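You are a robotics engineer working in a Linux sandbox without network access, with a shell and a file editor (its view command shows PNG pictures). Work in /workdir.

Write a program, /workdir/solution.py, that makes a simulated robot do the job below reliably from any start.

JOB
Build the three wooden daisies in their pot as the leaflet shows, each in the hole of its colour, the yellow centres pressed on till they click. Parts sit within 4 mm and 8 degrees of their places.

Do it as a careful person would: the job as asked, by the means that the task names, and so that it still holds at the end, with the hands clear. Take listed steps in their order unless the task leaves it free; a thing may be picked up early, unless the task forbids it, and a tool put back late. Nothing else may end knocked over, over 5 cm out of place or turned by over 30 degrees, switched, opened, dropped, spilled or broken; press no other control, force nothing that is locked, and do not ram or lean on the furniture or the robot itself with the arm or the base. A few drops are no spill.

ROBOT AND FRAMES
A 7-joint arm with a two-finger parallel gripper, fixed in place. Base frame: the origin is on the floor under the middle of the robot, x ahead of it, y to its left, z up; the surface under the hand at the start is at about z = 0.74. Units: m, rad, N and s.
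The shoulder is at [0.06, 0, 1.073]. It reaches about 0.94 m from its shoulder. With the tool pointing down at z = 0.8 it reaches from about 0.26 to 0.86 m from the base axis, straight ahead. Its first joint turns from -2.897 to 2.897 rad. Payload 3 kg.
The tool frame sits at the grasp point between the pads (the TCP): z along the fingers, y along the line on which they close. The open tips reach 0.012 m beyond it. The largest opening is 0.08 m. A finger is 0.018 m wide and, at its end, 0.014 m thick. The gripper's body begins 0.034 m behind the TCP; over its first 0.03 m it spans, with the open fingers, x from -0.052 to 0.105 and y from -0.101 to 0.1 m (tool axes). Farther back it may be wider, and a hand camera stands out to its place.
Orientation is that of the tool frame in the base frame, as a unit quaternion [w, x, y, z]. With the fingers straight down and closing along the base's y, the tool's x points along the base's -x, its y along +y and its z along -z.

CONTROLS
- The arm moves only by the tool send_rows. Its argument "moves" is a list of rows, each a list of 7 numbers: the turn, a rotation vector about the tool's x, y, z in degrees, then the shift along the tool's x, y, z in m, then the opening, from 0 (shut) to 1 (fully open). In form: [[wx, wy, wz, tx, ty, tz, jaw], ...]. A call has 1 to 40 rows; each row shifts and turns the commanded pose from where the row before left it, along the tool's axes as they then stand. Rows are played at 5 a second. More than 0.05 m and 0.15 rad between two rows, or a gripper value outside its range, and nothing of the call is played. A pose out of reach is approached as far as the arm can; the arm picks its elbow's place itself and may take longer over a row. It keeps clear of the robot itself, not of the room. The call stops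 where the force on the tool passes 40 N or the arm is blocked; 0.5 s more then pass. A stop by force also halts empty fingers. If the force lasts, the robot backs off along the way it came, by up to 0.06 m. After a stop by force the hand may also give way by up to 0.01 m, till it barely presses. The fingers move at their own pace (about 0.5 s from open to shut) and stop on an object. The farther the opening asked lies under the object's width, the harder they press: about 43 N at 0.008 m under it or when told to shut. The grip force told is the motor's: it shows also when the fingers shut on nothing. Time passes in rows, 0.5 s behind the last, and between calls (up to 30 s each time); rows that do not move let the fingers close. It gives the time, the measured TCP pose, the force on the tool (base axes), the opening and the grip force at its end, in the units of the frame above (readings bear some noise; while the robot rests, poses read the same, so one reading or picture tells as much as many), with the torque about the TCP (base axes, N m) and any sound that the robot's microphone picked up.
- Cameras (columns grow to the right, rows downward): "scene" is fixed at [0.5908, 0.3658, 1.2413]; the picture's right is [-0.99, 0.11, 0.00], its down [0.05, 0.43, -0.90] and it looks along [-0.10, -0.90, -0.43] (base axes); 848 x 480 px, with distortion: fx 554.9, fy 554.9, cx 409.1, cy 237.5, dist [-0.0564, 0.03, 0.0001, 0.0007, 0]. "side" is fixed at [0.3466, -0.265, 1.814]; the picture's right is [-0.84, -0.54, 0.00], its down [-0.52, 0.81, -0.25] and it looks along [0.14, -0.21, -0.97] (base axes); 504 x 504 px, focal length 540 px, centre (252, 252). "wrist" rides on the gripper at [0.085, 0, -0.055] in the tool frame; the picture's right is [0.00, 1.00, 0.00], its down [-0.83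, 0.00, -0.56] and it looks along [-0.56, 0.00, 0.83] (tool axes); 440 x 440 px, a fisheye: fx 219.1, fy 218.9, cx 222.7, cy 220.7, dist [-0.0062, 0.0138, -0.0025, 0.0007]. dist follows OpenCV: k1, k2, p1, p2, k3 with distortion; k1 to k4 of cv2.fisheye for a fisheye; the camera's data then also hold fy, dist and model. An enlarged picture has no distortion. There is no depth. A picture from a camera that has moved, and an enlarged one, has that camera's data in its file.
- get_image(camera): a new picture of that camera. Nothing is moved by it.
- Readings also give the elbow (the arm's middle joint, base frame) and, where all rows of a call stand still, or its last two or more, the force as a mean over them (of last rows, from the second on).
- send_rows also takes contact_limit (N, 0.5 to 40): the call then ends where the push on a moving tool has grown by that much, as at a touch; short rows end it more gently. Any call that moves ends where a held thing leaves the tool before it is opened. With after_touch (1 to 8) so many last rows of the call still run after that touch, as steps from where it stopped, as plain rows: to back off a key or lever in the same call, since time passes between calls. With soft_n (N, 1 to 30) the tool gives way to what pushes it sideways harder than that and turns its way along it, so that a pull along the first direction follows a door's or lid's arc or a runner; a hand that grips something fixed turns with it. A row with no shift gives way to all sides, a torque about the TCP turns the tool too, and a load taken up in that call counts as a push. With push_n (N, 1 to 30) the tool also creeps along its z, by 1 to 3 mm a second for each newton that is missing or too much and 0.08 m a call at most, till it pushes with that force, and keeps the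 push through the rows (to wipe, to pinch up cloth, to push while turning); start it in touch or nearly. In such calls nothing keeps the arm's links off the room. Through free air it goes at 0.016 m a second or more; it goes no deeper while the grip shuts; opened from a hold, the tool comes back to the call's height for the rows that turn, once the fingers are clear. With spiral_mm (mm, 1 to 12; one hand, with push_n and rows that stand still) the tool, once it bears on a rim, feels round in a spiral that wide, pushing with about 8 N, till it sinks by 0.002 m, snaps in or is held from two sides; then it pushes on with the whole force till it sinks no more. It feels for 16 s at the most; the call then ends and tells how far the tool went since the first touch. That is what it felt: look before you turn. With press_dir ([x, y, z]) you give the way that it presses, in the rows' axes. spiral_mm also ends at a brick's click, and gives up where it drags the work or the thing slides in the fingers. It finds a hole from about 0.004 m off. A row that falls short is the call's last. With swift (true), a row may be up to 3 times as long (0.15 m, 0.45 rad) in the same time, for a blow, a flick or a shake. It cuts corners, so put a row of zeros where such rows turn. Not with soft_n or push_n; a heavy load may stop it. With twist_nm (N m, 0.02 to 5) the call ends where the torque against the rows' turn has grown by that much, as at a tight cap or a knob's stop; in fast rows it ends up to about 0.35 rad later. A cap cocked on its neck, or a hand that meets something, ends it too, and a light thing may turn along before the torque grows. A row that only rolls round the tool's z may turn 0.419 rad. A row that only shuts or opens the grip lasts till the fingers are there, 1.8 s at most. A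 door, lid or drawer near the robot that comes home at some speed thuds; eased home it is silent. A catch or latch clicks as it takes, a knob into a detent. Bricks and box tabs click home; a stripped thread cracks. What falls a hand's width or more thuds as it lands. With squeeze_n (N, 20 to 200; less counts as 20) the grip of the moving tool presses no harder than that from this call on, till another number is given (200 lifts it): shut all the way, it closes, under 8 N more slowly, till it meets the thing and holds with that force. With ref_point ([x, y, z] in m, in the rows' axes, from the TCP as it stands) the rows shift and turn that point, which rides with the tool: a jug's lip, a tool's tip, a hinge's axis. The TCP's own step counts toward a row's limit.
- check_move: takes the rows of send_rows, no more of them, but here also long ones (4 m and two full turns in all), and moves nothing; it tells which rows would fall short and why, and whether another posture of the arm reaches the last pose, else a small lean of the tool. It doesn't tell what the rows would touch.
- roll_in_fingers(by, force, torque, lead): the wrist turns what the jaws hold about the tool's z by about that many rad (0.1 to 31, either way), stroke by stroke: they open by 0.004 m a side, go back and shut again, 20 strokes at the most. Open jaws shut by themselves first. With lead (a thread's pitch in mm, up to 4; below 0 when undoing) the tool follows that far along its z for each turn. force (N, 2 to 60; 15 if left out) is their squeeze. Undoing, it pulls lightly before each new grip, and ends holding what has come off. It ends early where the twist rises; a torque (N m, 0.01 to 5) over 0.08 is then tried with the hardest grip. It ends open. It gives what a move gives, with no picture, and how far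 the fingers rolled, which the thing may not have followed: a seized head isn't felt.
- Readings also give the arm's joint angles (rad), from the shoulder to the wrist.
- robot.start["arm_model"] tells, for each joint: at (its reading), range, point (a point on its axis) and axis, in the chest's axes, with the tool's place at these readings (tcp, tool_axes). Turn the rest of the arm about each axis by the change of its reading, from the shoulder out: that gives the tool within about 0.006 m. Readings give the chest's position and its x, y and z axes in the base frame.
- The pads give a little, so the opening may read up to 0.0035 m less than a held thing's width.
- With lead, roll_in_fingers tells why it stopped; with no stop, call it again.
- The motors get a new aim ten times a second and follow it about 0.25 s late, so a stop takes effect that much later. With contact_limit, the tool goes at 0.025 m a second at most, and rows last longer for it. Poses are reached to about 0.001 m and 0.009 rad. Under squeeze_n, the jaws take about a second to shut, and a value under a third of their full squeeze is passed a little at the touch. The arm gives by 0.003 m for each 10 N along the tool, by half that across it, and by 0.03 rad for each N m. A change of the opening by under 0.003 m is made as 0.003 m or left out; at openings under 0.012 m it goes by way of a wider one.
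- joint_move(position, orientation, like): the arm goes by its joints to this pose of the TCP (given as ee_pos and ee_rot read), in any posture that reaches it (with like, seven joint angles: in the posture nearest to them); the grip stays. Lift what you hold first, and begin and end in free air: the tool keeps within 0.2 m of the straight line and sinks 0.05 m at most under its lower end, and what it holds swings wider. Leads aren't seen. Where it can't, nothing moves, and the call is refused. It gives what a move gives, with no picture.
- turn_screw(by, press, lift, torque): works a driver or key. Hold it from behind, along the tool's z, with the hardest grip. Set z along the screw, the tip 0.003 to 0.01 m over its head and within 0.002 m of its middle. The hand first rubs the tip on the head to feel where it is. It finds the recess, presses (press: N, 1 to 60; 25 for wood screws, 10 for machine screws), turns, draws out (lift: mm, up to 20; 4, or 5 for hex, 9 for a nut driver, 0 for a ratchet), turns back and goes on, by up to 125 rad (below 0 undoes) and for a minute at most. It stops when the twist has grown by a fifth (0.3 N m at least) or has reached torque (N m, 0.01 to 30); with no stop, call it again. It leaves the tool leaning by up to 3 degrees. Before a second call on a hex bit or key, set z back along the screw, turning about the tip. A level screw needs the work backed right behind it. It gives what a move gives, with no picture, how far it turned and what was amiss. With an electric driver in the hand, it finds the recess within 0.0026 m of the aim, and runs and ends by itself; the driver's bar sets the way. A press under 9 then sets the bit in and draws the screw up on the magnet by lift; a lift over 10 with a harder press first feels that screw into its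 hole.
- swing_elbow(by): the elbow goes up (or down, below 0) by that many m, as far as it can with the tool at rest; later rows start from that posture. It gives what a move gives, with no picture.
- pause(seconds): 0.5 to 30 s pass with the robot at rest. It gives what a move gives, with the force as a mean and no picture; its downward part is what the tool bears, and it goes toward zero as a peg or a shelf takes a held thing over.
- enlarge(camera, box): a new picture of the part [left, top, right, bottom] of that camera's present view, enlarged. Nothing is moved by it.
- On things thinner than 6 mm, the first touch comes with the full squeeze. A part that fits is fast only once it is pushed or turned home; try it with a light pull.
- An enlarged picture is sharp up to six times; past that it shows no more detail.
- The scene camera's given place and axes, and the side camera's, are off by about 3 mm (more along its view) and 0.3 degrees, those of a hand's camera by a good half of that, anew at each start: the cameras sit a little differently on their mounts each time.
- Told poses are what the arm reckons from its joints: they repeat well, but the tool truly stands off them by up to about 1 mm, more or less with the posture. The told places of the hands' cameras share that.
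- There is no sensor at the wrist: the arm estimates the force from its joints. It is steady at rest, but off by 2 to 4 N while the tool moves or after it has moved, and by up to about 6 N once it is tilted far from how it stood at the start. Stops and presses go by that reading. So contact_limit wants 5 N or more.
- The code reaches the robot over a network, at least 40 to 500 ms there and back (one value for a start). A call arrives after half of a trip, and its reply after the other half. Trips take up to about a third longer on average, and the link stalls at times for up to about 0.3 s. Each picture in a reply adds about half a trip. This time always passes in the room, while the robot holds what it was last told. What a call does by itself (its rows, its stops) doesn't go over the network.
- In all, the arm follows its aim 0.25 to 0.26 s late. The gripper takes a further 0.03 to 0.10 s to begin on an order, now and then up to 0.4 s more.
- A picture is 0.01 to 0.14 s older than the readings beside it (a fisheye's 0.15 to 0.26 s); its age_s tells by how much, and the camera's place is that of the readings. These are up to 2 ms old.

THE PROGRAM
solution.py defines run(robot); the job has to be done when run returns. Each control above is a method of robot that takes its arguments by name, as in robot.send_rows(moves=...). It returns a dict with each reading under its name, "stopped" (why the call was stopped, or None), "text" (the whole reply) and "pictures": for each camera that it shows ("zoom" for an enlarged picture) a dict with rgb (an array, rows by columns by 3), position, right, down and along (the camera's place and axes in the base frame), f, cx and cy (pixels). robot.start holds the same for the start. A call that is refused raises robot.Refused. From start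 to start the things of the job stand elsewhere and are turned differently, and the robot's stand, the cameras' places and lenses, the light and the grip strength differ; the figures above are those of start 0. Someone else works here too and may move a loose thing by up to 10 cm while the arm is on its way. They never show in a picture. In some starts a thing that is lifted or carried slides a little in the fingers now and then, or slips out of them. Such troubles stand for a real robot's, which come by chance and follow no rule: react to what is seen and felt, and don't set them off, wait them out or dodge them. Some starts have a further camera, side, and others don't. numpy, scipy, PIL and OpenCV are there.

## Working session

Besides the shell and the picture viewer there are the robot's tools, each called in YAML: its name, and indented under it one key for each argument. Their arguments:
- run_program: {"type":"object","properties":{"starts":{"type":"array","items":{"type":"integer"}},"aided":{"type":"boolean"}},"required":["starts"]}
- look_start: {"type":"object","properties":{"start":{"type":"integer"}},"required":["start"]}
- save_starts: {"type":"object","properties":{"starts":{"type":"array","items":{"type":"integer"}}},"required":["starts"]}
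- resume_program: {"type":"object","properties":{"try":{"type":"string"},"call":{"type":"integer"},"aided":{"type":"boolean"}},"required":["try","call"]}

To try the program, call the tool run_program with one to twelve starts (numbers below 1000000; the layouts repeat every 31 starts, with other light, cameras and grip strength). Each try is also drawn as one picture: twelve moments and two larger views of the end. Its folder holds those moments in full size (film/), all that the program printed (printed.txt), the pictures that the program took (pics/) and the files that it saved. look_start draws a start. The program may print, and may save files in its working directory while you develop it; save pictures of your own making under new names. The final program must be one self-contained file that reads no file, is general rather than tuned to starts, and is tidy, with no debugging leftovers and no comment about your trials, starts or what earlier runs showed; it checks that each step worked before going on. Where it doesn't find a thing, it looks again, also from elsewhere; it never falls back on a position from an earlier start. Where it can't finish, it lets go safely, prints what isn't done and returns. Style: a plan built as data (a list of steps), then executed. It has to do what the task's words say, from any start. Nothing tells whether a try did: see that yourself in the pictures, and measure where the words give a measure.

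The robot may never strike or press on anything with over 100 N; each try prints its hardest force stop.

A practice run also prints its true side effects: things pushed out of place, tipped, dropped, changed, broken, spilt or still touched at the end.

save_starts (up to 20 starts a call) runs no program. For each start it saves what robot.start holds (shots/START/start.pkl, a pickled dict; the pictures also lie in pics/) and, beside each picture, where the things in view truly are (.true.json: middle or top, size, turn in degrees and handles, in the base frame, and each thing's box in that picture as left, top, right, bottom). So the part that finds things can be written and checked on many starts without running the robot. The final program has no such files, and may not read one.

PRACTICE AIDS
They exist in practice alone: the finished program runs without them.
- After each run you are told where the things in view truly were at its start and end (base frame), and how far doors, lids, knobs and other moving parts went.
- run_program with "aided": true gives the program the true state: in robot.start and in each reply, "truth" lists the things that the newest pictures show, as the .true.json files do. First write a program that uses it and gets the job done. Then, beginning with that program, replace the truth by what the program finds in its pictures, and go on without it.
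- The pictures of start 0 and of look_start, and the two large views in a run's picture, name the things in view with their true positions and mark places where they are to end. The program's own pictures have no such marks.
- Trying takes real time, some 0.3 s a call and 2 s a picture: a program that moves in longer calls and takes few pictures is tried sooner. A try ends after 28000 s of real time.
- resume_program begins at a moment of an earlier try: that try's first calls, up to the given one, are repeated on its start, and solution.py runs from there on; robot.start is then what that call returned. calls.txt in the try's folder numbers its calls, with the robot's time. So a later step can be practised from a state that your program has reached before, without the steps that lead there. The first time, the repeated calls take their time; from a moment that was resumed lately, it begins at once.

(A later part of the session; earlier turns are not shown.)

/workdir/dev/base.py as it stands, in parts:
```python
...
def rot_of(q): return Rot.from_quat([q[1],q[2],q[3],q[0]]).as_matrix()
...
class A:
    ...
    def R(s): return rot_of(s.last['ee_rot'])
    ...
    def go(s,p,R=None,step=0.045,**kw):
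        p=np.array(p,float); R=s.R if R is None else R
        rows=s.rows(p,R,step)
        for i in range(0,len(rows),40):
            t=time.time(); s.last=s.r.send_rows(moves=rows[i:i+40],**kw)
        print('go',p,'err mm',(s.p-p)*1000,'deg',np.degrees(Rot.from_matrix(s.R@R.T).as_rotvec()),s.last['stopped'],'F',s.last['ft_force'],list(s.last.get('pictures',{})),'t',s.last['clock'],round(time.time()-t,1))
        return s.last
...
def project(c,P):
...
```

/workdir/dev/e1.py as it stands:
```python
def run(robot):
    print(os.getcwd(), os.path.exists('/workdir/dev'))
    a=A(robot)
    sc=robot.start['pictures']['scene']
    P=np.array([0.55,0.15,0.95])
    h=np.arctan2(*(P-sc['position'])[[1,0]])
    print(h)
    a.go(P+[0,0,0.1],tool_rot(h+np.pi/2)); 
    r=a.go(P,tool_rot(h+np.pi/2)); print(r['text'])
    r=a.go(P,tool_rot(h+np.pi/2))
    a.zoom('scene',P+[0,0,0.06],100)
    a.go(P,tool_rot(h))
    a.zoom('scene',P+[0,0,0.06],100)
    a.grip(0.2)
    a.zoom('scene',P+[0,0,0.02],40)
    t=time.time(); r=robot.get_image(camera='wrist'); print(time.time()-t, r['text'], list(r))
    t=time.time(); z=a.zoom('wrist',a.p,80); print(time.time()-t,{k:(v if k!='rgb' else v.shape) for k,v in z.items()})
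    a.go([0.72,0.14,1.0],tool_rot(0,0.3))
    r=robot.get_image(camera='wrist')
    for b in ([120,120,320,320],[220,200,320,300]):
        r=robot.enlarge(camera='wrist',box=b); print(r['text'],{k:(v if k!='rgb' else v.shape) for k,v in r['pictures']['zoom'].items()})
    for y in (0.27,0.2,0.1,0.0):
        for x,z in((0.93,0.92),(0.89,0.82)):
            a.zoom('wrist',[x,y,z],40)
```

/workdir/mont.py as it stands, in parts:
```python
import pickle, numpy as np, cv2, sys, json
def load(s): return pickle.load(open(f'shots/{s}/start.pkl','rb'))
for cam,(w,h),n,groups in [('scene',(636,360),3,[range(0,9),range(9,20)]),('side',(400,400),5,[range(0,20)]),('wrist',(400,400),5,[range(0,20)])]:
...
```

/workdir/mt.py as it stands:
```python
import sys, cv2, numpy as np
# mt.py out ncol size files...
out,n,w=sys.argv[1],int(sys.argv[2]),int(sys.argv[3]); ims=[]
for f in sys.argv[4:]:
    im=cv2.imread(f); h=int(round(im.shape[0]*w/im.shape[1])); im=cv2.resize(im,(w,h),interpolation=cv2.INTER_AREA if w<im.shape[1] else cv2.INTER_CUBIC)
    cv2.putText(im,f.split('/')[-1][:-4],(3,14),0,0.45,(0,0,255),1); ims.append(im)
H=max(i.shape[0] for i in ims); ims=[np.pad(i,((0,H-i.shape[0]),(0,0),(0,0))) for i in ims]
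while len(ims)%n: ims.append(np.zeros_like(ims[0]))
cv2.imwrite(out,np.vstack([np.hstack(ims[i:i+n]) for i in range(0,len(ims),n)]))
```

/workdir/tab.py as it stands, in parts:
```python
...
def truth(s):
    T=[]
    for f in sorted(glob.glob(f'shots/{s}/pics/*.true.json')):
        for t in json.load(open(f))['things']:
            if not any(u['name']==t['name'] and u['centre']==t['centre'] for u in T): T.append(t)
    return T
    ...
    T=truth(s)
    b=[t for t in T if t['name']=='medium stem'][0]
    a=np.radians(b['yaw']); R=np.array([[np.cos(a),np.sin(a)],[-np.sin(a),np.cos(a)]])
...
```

View /tmp/a.png

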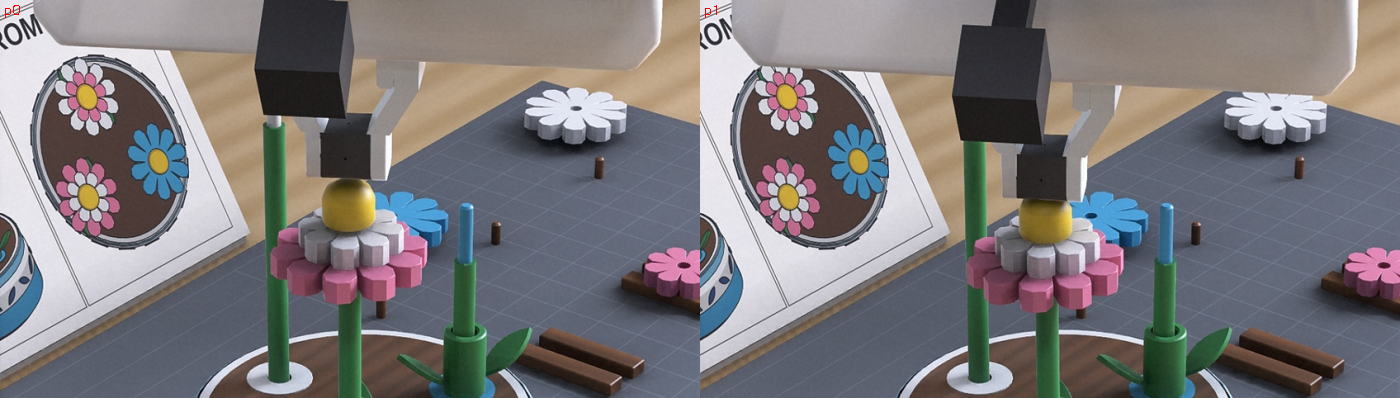

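View /tmp/b.png

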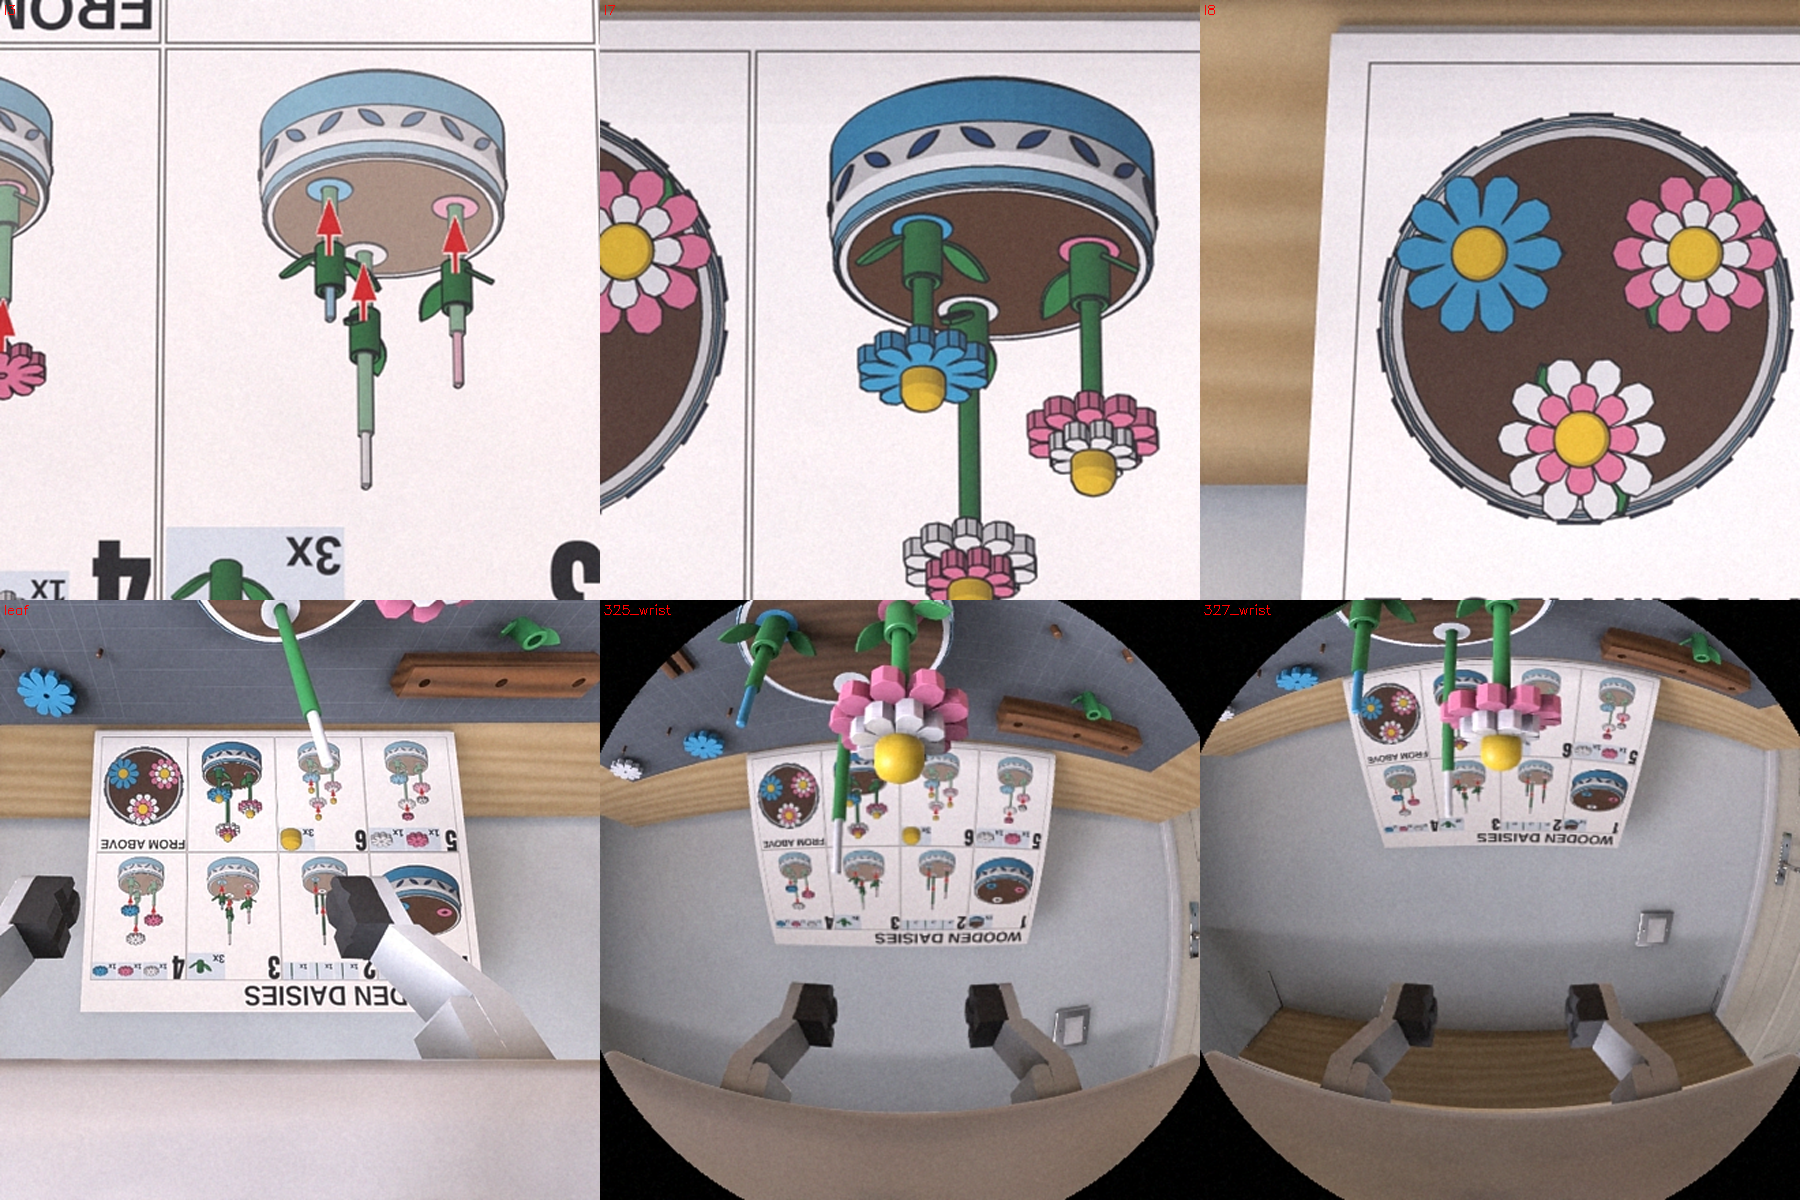

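```bash
cd /workdir; grep -n "send_rows" runs/008_start1/calls.txt | sed -n '92,125p' | awk '{printf "%s ",$2}'; ls runs/008_start1/film; cat > /tmp/g.py <<'E'
exec(open('/workdir/dev/base.py').read())
v=pickle.load(open('runs/006_start1/views.pkl','rb'))
from scipy.ndimage import map_coordinates
for k,n,Rr in (('large',10,.027),('small',8,.018)):
    im=v[k]['rgb'].astype(float)
    m=((im[...,0]-im[...,1])>25) if k=='large' else (im.min(2)>135)
    m=cv2.morphologyEx(m.astype(np.uint8),cv2.MORPH_OPEN,np.ones((2,2)))
    cs=max(cv2.findContours(m,cv2.RETR_EXTERNAL,cv2.CHAIN_APPROX_NONE)[0],key=len)[:,0].astype(float)
    M=cv2.moments(cs.astype(np.float32)); c=np.array([M['m10'],M['m01']])/M['m00']
    d=cs-c; r=np.hypot(*d.T); a=np.arctan2(d[:,1],d[:,0]); ph=np.angle((r**4*np.exp(1j*n*a)).sum())/n
    f=(a-ph+np.pi/n)%(2*np.pi/n)-np.pi/n; s=Rr/np.percentile(r,99.3)
    x,y=r*np.cos(f)*s*1000,np.abs(r*np.sin(f))*s*1000
    print(k,'dist',s*v[k]['f'],[(t,round(float(np.median(y[abs(x-t)<.15])),2)) for t in np.arange(5,27.1,.5).tolist() if (abs(x-t)<.15).sum()>2])
    hole=(im.max(2)<(95 if k=='large' else 130))&(np.hypot(*(np.mgrid[:440,:440][::-1]-c[:,None,None]))<35); print('hole d',2*np.sqrt(hole.sum()/np.pi)*s)
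E
python3 /tmp/g.py; cat > /tmp/g2.py <<'E'
exec(open('/workdir/dev/base.py').read())
sys.path.insert(0,'/workdir'); from tab import truth
outs=[]
for s in (0,1,4,6,13,16,17,18):
    d=pickle.load(open(f'shots/{s}/start.pkl','rb')); b=[t for t in truth(s) if t['name']=='medium stem'][0]
    a=np.radians(b['yaw']); R=Rot.from_euler('z',a).as_matrix(); o=np.array([*b['centre'][:2],.749])-R@[-.22,.1,0]
    c=d['pictures']['side']; k=900
    X,Y=np.meshgrid(np.arange(-.45,.45,1/k),np.arange(.26,-.03,-1/k)); P=o+np.stack([X,Y,0*X-.004],-1)@R.T
    uv=project(c,P).astype(np.float32); im=cv2.remap(c['rgb'][:,:,::-1].copy(),uv[...,0],uv[...,1],cv2.INTER_CUBIC)
    for t in np.arange(-.4,.41,.1): cv2.putText(im,f'|{t*1000:.0f}',(int((t+.45)*k)-1,12),0,.4,(0,0,255),1); cv2.line(im,(int((t+.45)*k),0),(int((t+.45)*k),300),(0,0,255),1)
    for t in (0,.1,.2): cv2.line(im,(0,int((.26-t)*k)),(900,int((.26-t)*k)),(0,0,255),1)
    outs.append(im)
cv2.imwrite('/tmp/a.png',np.vstack([np.hstack(outs[i:i+2]) for i in range(0,8,2)]))
E
python3 /tmp/g2.py
```

```text
146.6 148.6 149.8 152.2 153.1 154.0 154.9 156.0 157.4 159.4 160.8 161.9 162.9 163.8 164.7 169.2 170.3 171.4 173.8 177.1 179.9 181.1 183.3 184.9 186.8 189.5 192.8 194.6 195.5 196.4 197.3 198.2 199.2 200.1 00_0s.png
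01_33s.png
02_54s.png
03_90s.png
04_108s.png
05_141s.png
06_157s.png
07_193s.png
08_212s.png
09_243s.png
10_273s.png
11_285s.png
large dist 0.11830696696252735 [(14.0, 0.16), (14.5, 0.2), (15.0, 0.26), (15.5, 0.33), (16.0, 0.37), (16.5, 0.4), (17.0, 0.45), (17.5, 0.51), (18.0, 0.53), (18.5, 0.61), (19.0, 0.63), (19.5, 0.68), (20.0, 0.73), (20.5, 0.81), (21.0, 0.8), (21.5, 0.91), (22.0, 1.19), (22.5, 1.59), (23.0, 1.99), (23.5, 2.39), (24.0, 2.75), (24.5, 3.15), (25.0, 3.54), (25.5, 5.44)]
hole d 0.005931333362625299
small dist 0.12126393685708238 [(7.5, 2.97), (8.0, 3.14), (8.5, 3.27), (9.0, 3.39), (9.5, 3.55), (10.0, 3.71), (10.5, 3.85), (11.0, 3.97), (11.5, 4.13), (12.0, 4.29), (12.5, 4.43), (13.0, 4.55), (13.5, 4.68), (14.0, 4.62), (14.5, 4.43), (15.0, 4.21), (15.5, 3.97), (16.0, 3.74), (16.5, 3.55), (17.0, 2.91), (17.5, 1.51), (18.0, 0.33)]
hole d 0.006002197282317127
```

View /tmp/a.png

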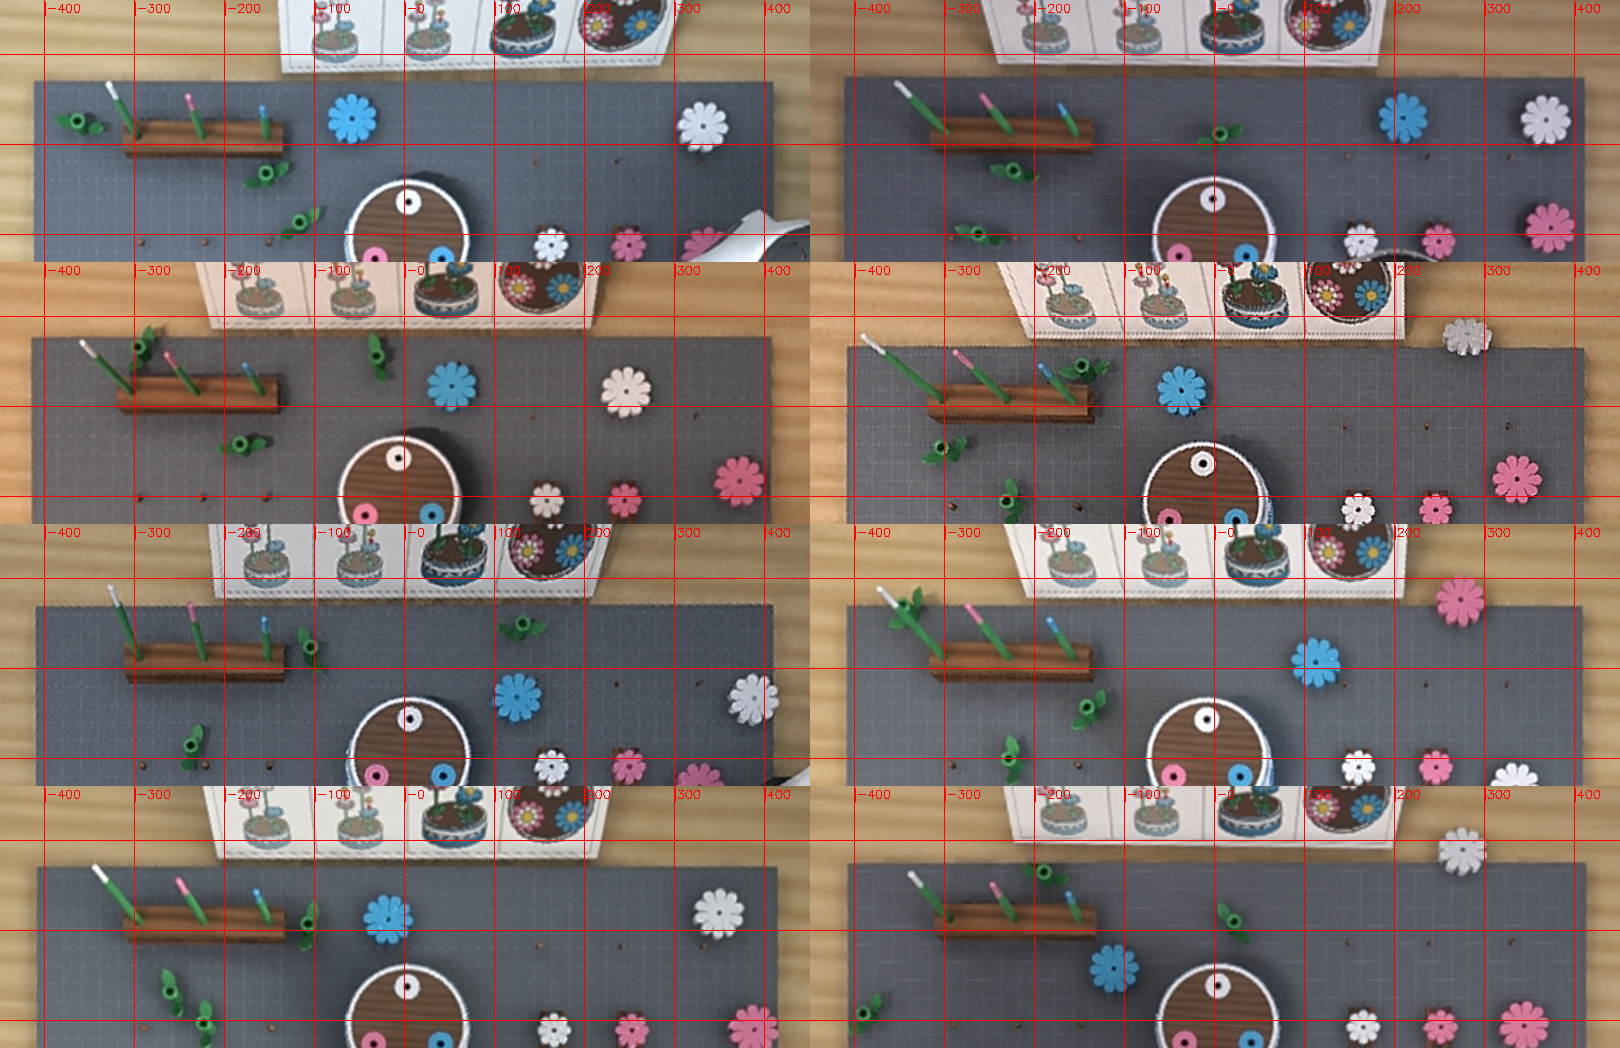

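```bash
cd /workdir; sed -i 's/ph=np.angle((r\*\*4\*np.exp(1j\*n\*a)).sum())\/n/ph=np.angle((np.exp(1j*n*a)*(r>np.percentile(r,90))).sum())\/n/' /tmp/g.py; python3 /tmp/g.py | head -2; python3 mt.py /tmp/a.png 2 640 runs/008_start1/film/05_141s.png runs/008_start1/1_g.png; sed -n 120,135p runs/008_start1/calls.txt | tr '\n' ';'
```

```text
large dist 0.11830696696252735 [(13.0, 4.14), (13.5, 4.21), (14.0, 4.32), (14.5, 4.42), (15.0, 4.53), (15.5, 4.64), (16.0, 4.76), (16.5, 4.88), (17.0, 4.98), (17.5, 5.08), (18.0, 5.17), (18.5, 5.33), (19.0, 5.41), (19.5, 5.52), (20.0, 5.64), (20.5, 5.74), (21.0, 5.75), (21.5, 5.57), (22.0, 5.41), (22.5, 5.22), (23.0, 5.05), (23.5, 4.86), (24.0, 4.69), (24.5, 4.5), (25.0, 4.34), (25.5, 3.82), (26.0, 2.63), (26.5, 1.4), (27.0, 0.29)]
hole d 0.005931333362625299
120 133.7 s send_rows;121 133.9 s enlarge;122 134.2 s enlarge;123 138.3 s send_rows;124 139.3 s send_rows;125 140.4 s send_rows;126 140.6 s get_image;127 140.9 s get_image;128 141.2 s enlarge;129 142.6 s send_rows;130 146.6 s send_rows;131 146.8 s get_image;132 148.6 s send_rows;133 148.8 s get_image;134 149.8 s send_rows;135 150.0 s enlarge;
```

View /tmp/a.png

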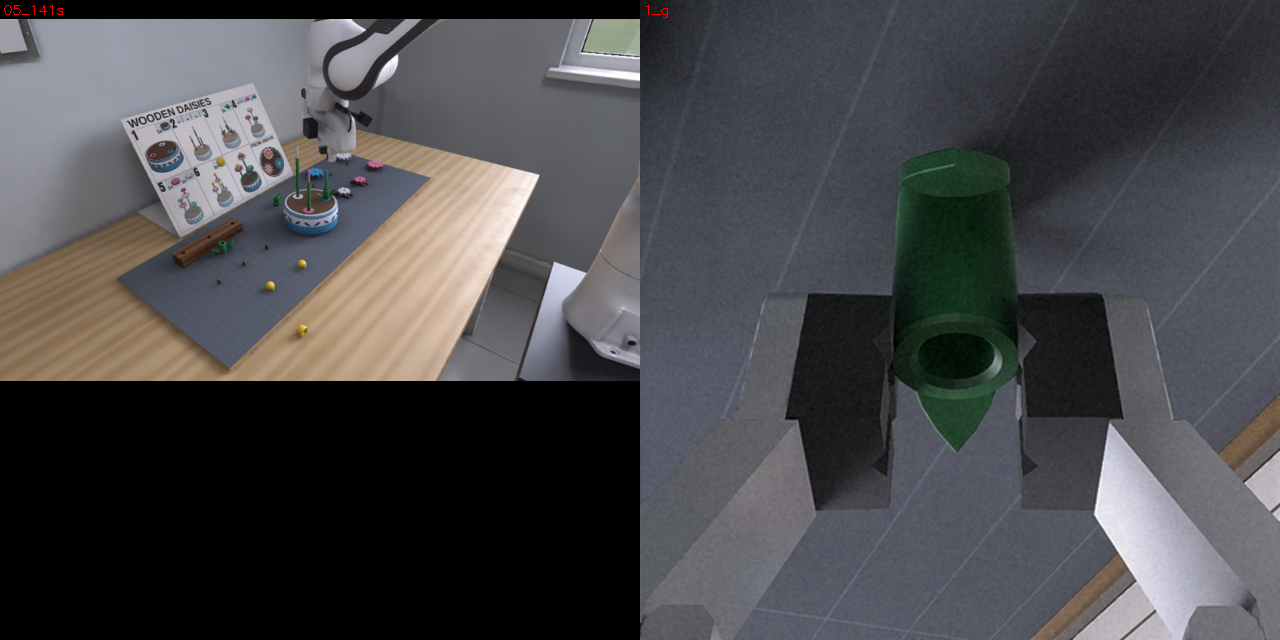

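```bash
cd /workdir; cat > /tmp/g.py <<'E'
exec(open('/workdir/dev/base.py').read())
sys.path.insert(0,'/workdir'); from tab import truth
import collections
S=collections.defaultdict(list); mounts=[]
for s in list(range(20))+list(range(31,51)):
    d=pickle.load(open(f'shots/{s}/start.pkl','rb')); T=truth(s); b=[t for t in T if t['name']=='medium stem'][0]
    R=Rot.from_euler('z',np.radians(b['yaw'])).as_matrix(); o=np.array([*b['centre'][:2],.749])-R@[-.22,.1,0]
    c=d['pictures']['wrist']; Rt=rot_of(d['ee_rot']); mounts.append([*(Rt.T@(c['position']-d['ee_pos'])),*(Rt.T@c['along']),c['f'],c['cx'],c['cy']])
    for cam in ('wrist','scene'):
        c=d['pictures'][cam]; H,W=c['rgb'].shape[:2]
        def col(P):
            uv=project(c,np.atleast_2d(P)).round().astype(int); ok=(uv[:,0]>40)&(uv[:,0]<W-40)&(uv[:,1]>20)&(uv[:,1]<(340 if cam=='wrist' else H))
            return np.median(c['rgb'][uv[ok,1],uv[ok,0]],0) if ok.sum()>len(uv)*.3 else None
        g=np.array([[x,y,0] for x in np.arange(-.35,.35,.02) for y in np.arange(-.15,.1,.02)])
        bd=col(o+g@R.T); S[cam,'board_raw'].append(bd)
        gain=bd.mean()/bd*np.array([.93,.97,1.1])
        def add(k,P):
            v=col(P)
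            if v is not None: S[cam,k].append(v*gain/bd.mean()*80)
        add('wood',o+(g*[1,.3,1]+[0,-.24,-.009])@R.T); add('board',o+g@R.T)
        ring=np.array([[np.cos(a),np.sin(a),0] for a in np.arange(0,6.28,.4)])
        add('potwood',o+R@[0,-.02,.056]+ring*.015)
        for t in T:
            if t['tilt']: continue
            P=np.array([*t['centre'][:2],t['foot_top_z'][1]])
            if 'large' in t['name']: add(t['name'][6:10],P+ring*.012)
            if 'centre' in t['name']: add('yellow',P+ring*.003-[0,0,.005])
            if 'sleeve' in t['name']: add('green',P+ring*.004-[0,0,.014])
print(np.mean(mounts,0),np.std(mounts,0))
for k,v in sorted(S.items()):
    v=np.array(v,np.float32); hsv=cv2.cvtColor(v[None]/255,cv2.COLOR_RGB2HSV)[0]
    if k[1] in('pink',): hsv[:,0]=(hsv[:,0]+90)%360-90
    q=lambda x,n:np.percentile(x,[0,10,50,90,100]).round(n).tolist()
    print(k,len(v),'H',[int(x) for x in q(hsv[:,0],0)],'S',[int(x*100) for x in q(hsv[:,1],2)],'V',[int(x*255) for x in q(hsv[:,2],2)])
E
python3 /tmp/g.py
```

```text
[  0.085   -0.      -0.0556  -0.5622   0.0001   0.827  219.1    222.7    220.7   ] [0.0002 0.0002 0.0002 0.0008 0.001  0.0006 0.     0.     0.    ]
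('scene', 'blue') 40 H [14, 203, 204, 206, 207] S [28, 46, 63, 65, 66] V [79, 135, 170, 183, 196]
('scene', 'board') 40 H [226, 226, 226, 226, 226] S [15, 15, 15, 15, 15] V [89, 89, 89, 89, 89]
('scene', 'board_raw') 40 H [0, 207, 225, 257, 348] S [1, 4, 10, 18, 19] V [73, 81, 94, 104, 109]
('scene', 'green') 120 H [18, 133, 139, 143, 190] S [13, 46, 56, 60, 64] V [43, 51, 66, 86, 158]
('scene', 'pink') 40 H [-38, -33, -28, -18, 24] S [27, 30, 40, 43, 48] V [114, 137, 163, 181, 186]
('scene', 'potwood') 40 H [16, 17, 19, 20, 21] S [32, 33, 35, 37, 38] V [66, 73, 81, 86, 89]
('scene', 'whit') 32 H [35, 225, 236, 242, 334] S [5, 6, 8, 12, 27] V [132, 153, 186, 206, 232]
('scene', 'wood') 40 H [28, 29, 32, 35, 35] S [24, 27, 32, 35, 36] V [140, 153, 163, 181, 188]
('scene', 'yellow') 114 H [34, 44, 46, 50, 258] S [5, 39, 61, 68, 74] V [81, 114, 175, 206, 221]
('wrist', 'blue') 39 H [201, 203, 204, 214, 341] S [2, 11, 65, 67, 71] V [35, 122, 173, 188, 201]
('wrist', 'board') 40 H [226, 226, 226, 226, 226] S [15, 15, 15, 15, 15] V [89, 89, 89, 89, 89]
('wrist', 'board_raw') 40 H [0, 213, 226, 255, 330] S [3, 5, 11, 16, 22] V [66, 76, 91, 104, 114]
('wrist', 'green') 110 H [11, 135, 139, 147, 349] S [5, 31, 54, 59, 66] V [28, 51, 68, 86, 130]
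('wrist', 'pink') 28 H [-39, -30, -28, -25, -16] S [37, 40, 42, 44, 45] V [122, 142, 163, 175, 193]
('wrist', 'potwood') 37 H [13, 18, 20, 22, 329] S [6, 33, 35, 38, 40] V [33, 71, 84, 89, 91]
('wrist', 'whit') 25 H [2, 217, 231, 246, 338] S [2, 6, 8, 12, 16] V [30, 112, 186, 206, 219]
('wrist', 'wood') 40 H [30, 31, 33, 35, 39] S [28, 28, 31, 34, 38] V [132, 158, 170, 191, 201]
('wrist', 'yellow') 101 H [44, 45, 47, 49, 54] S [46, 55, 64, 69, 74] V [124, 160, 188, 214, 239]
```

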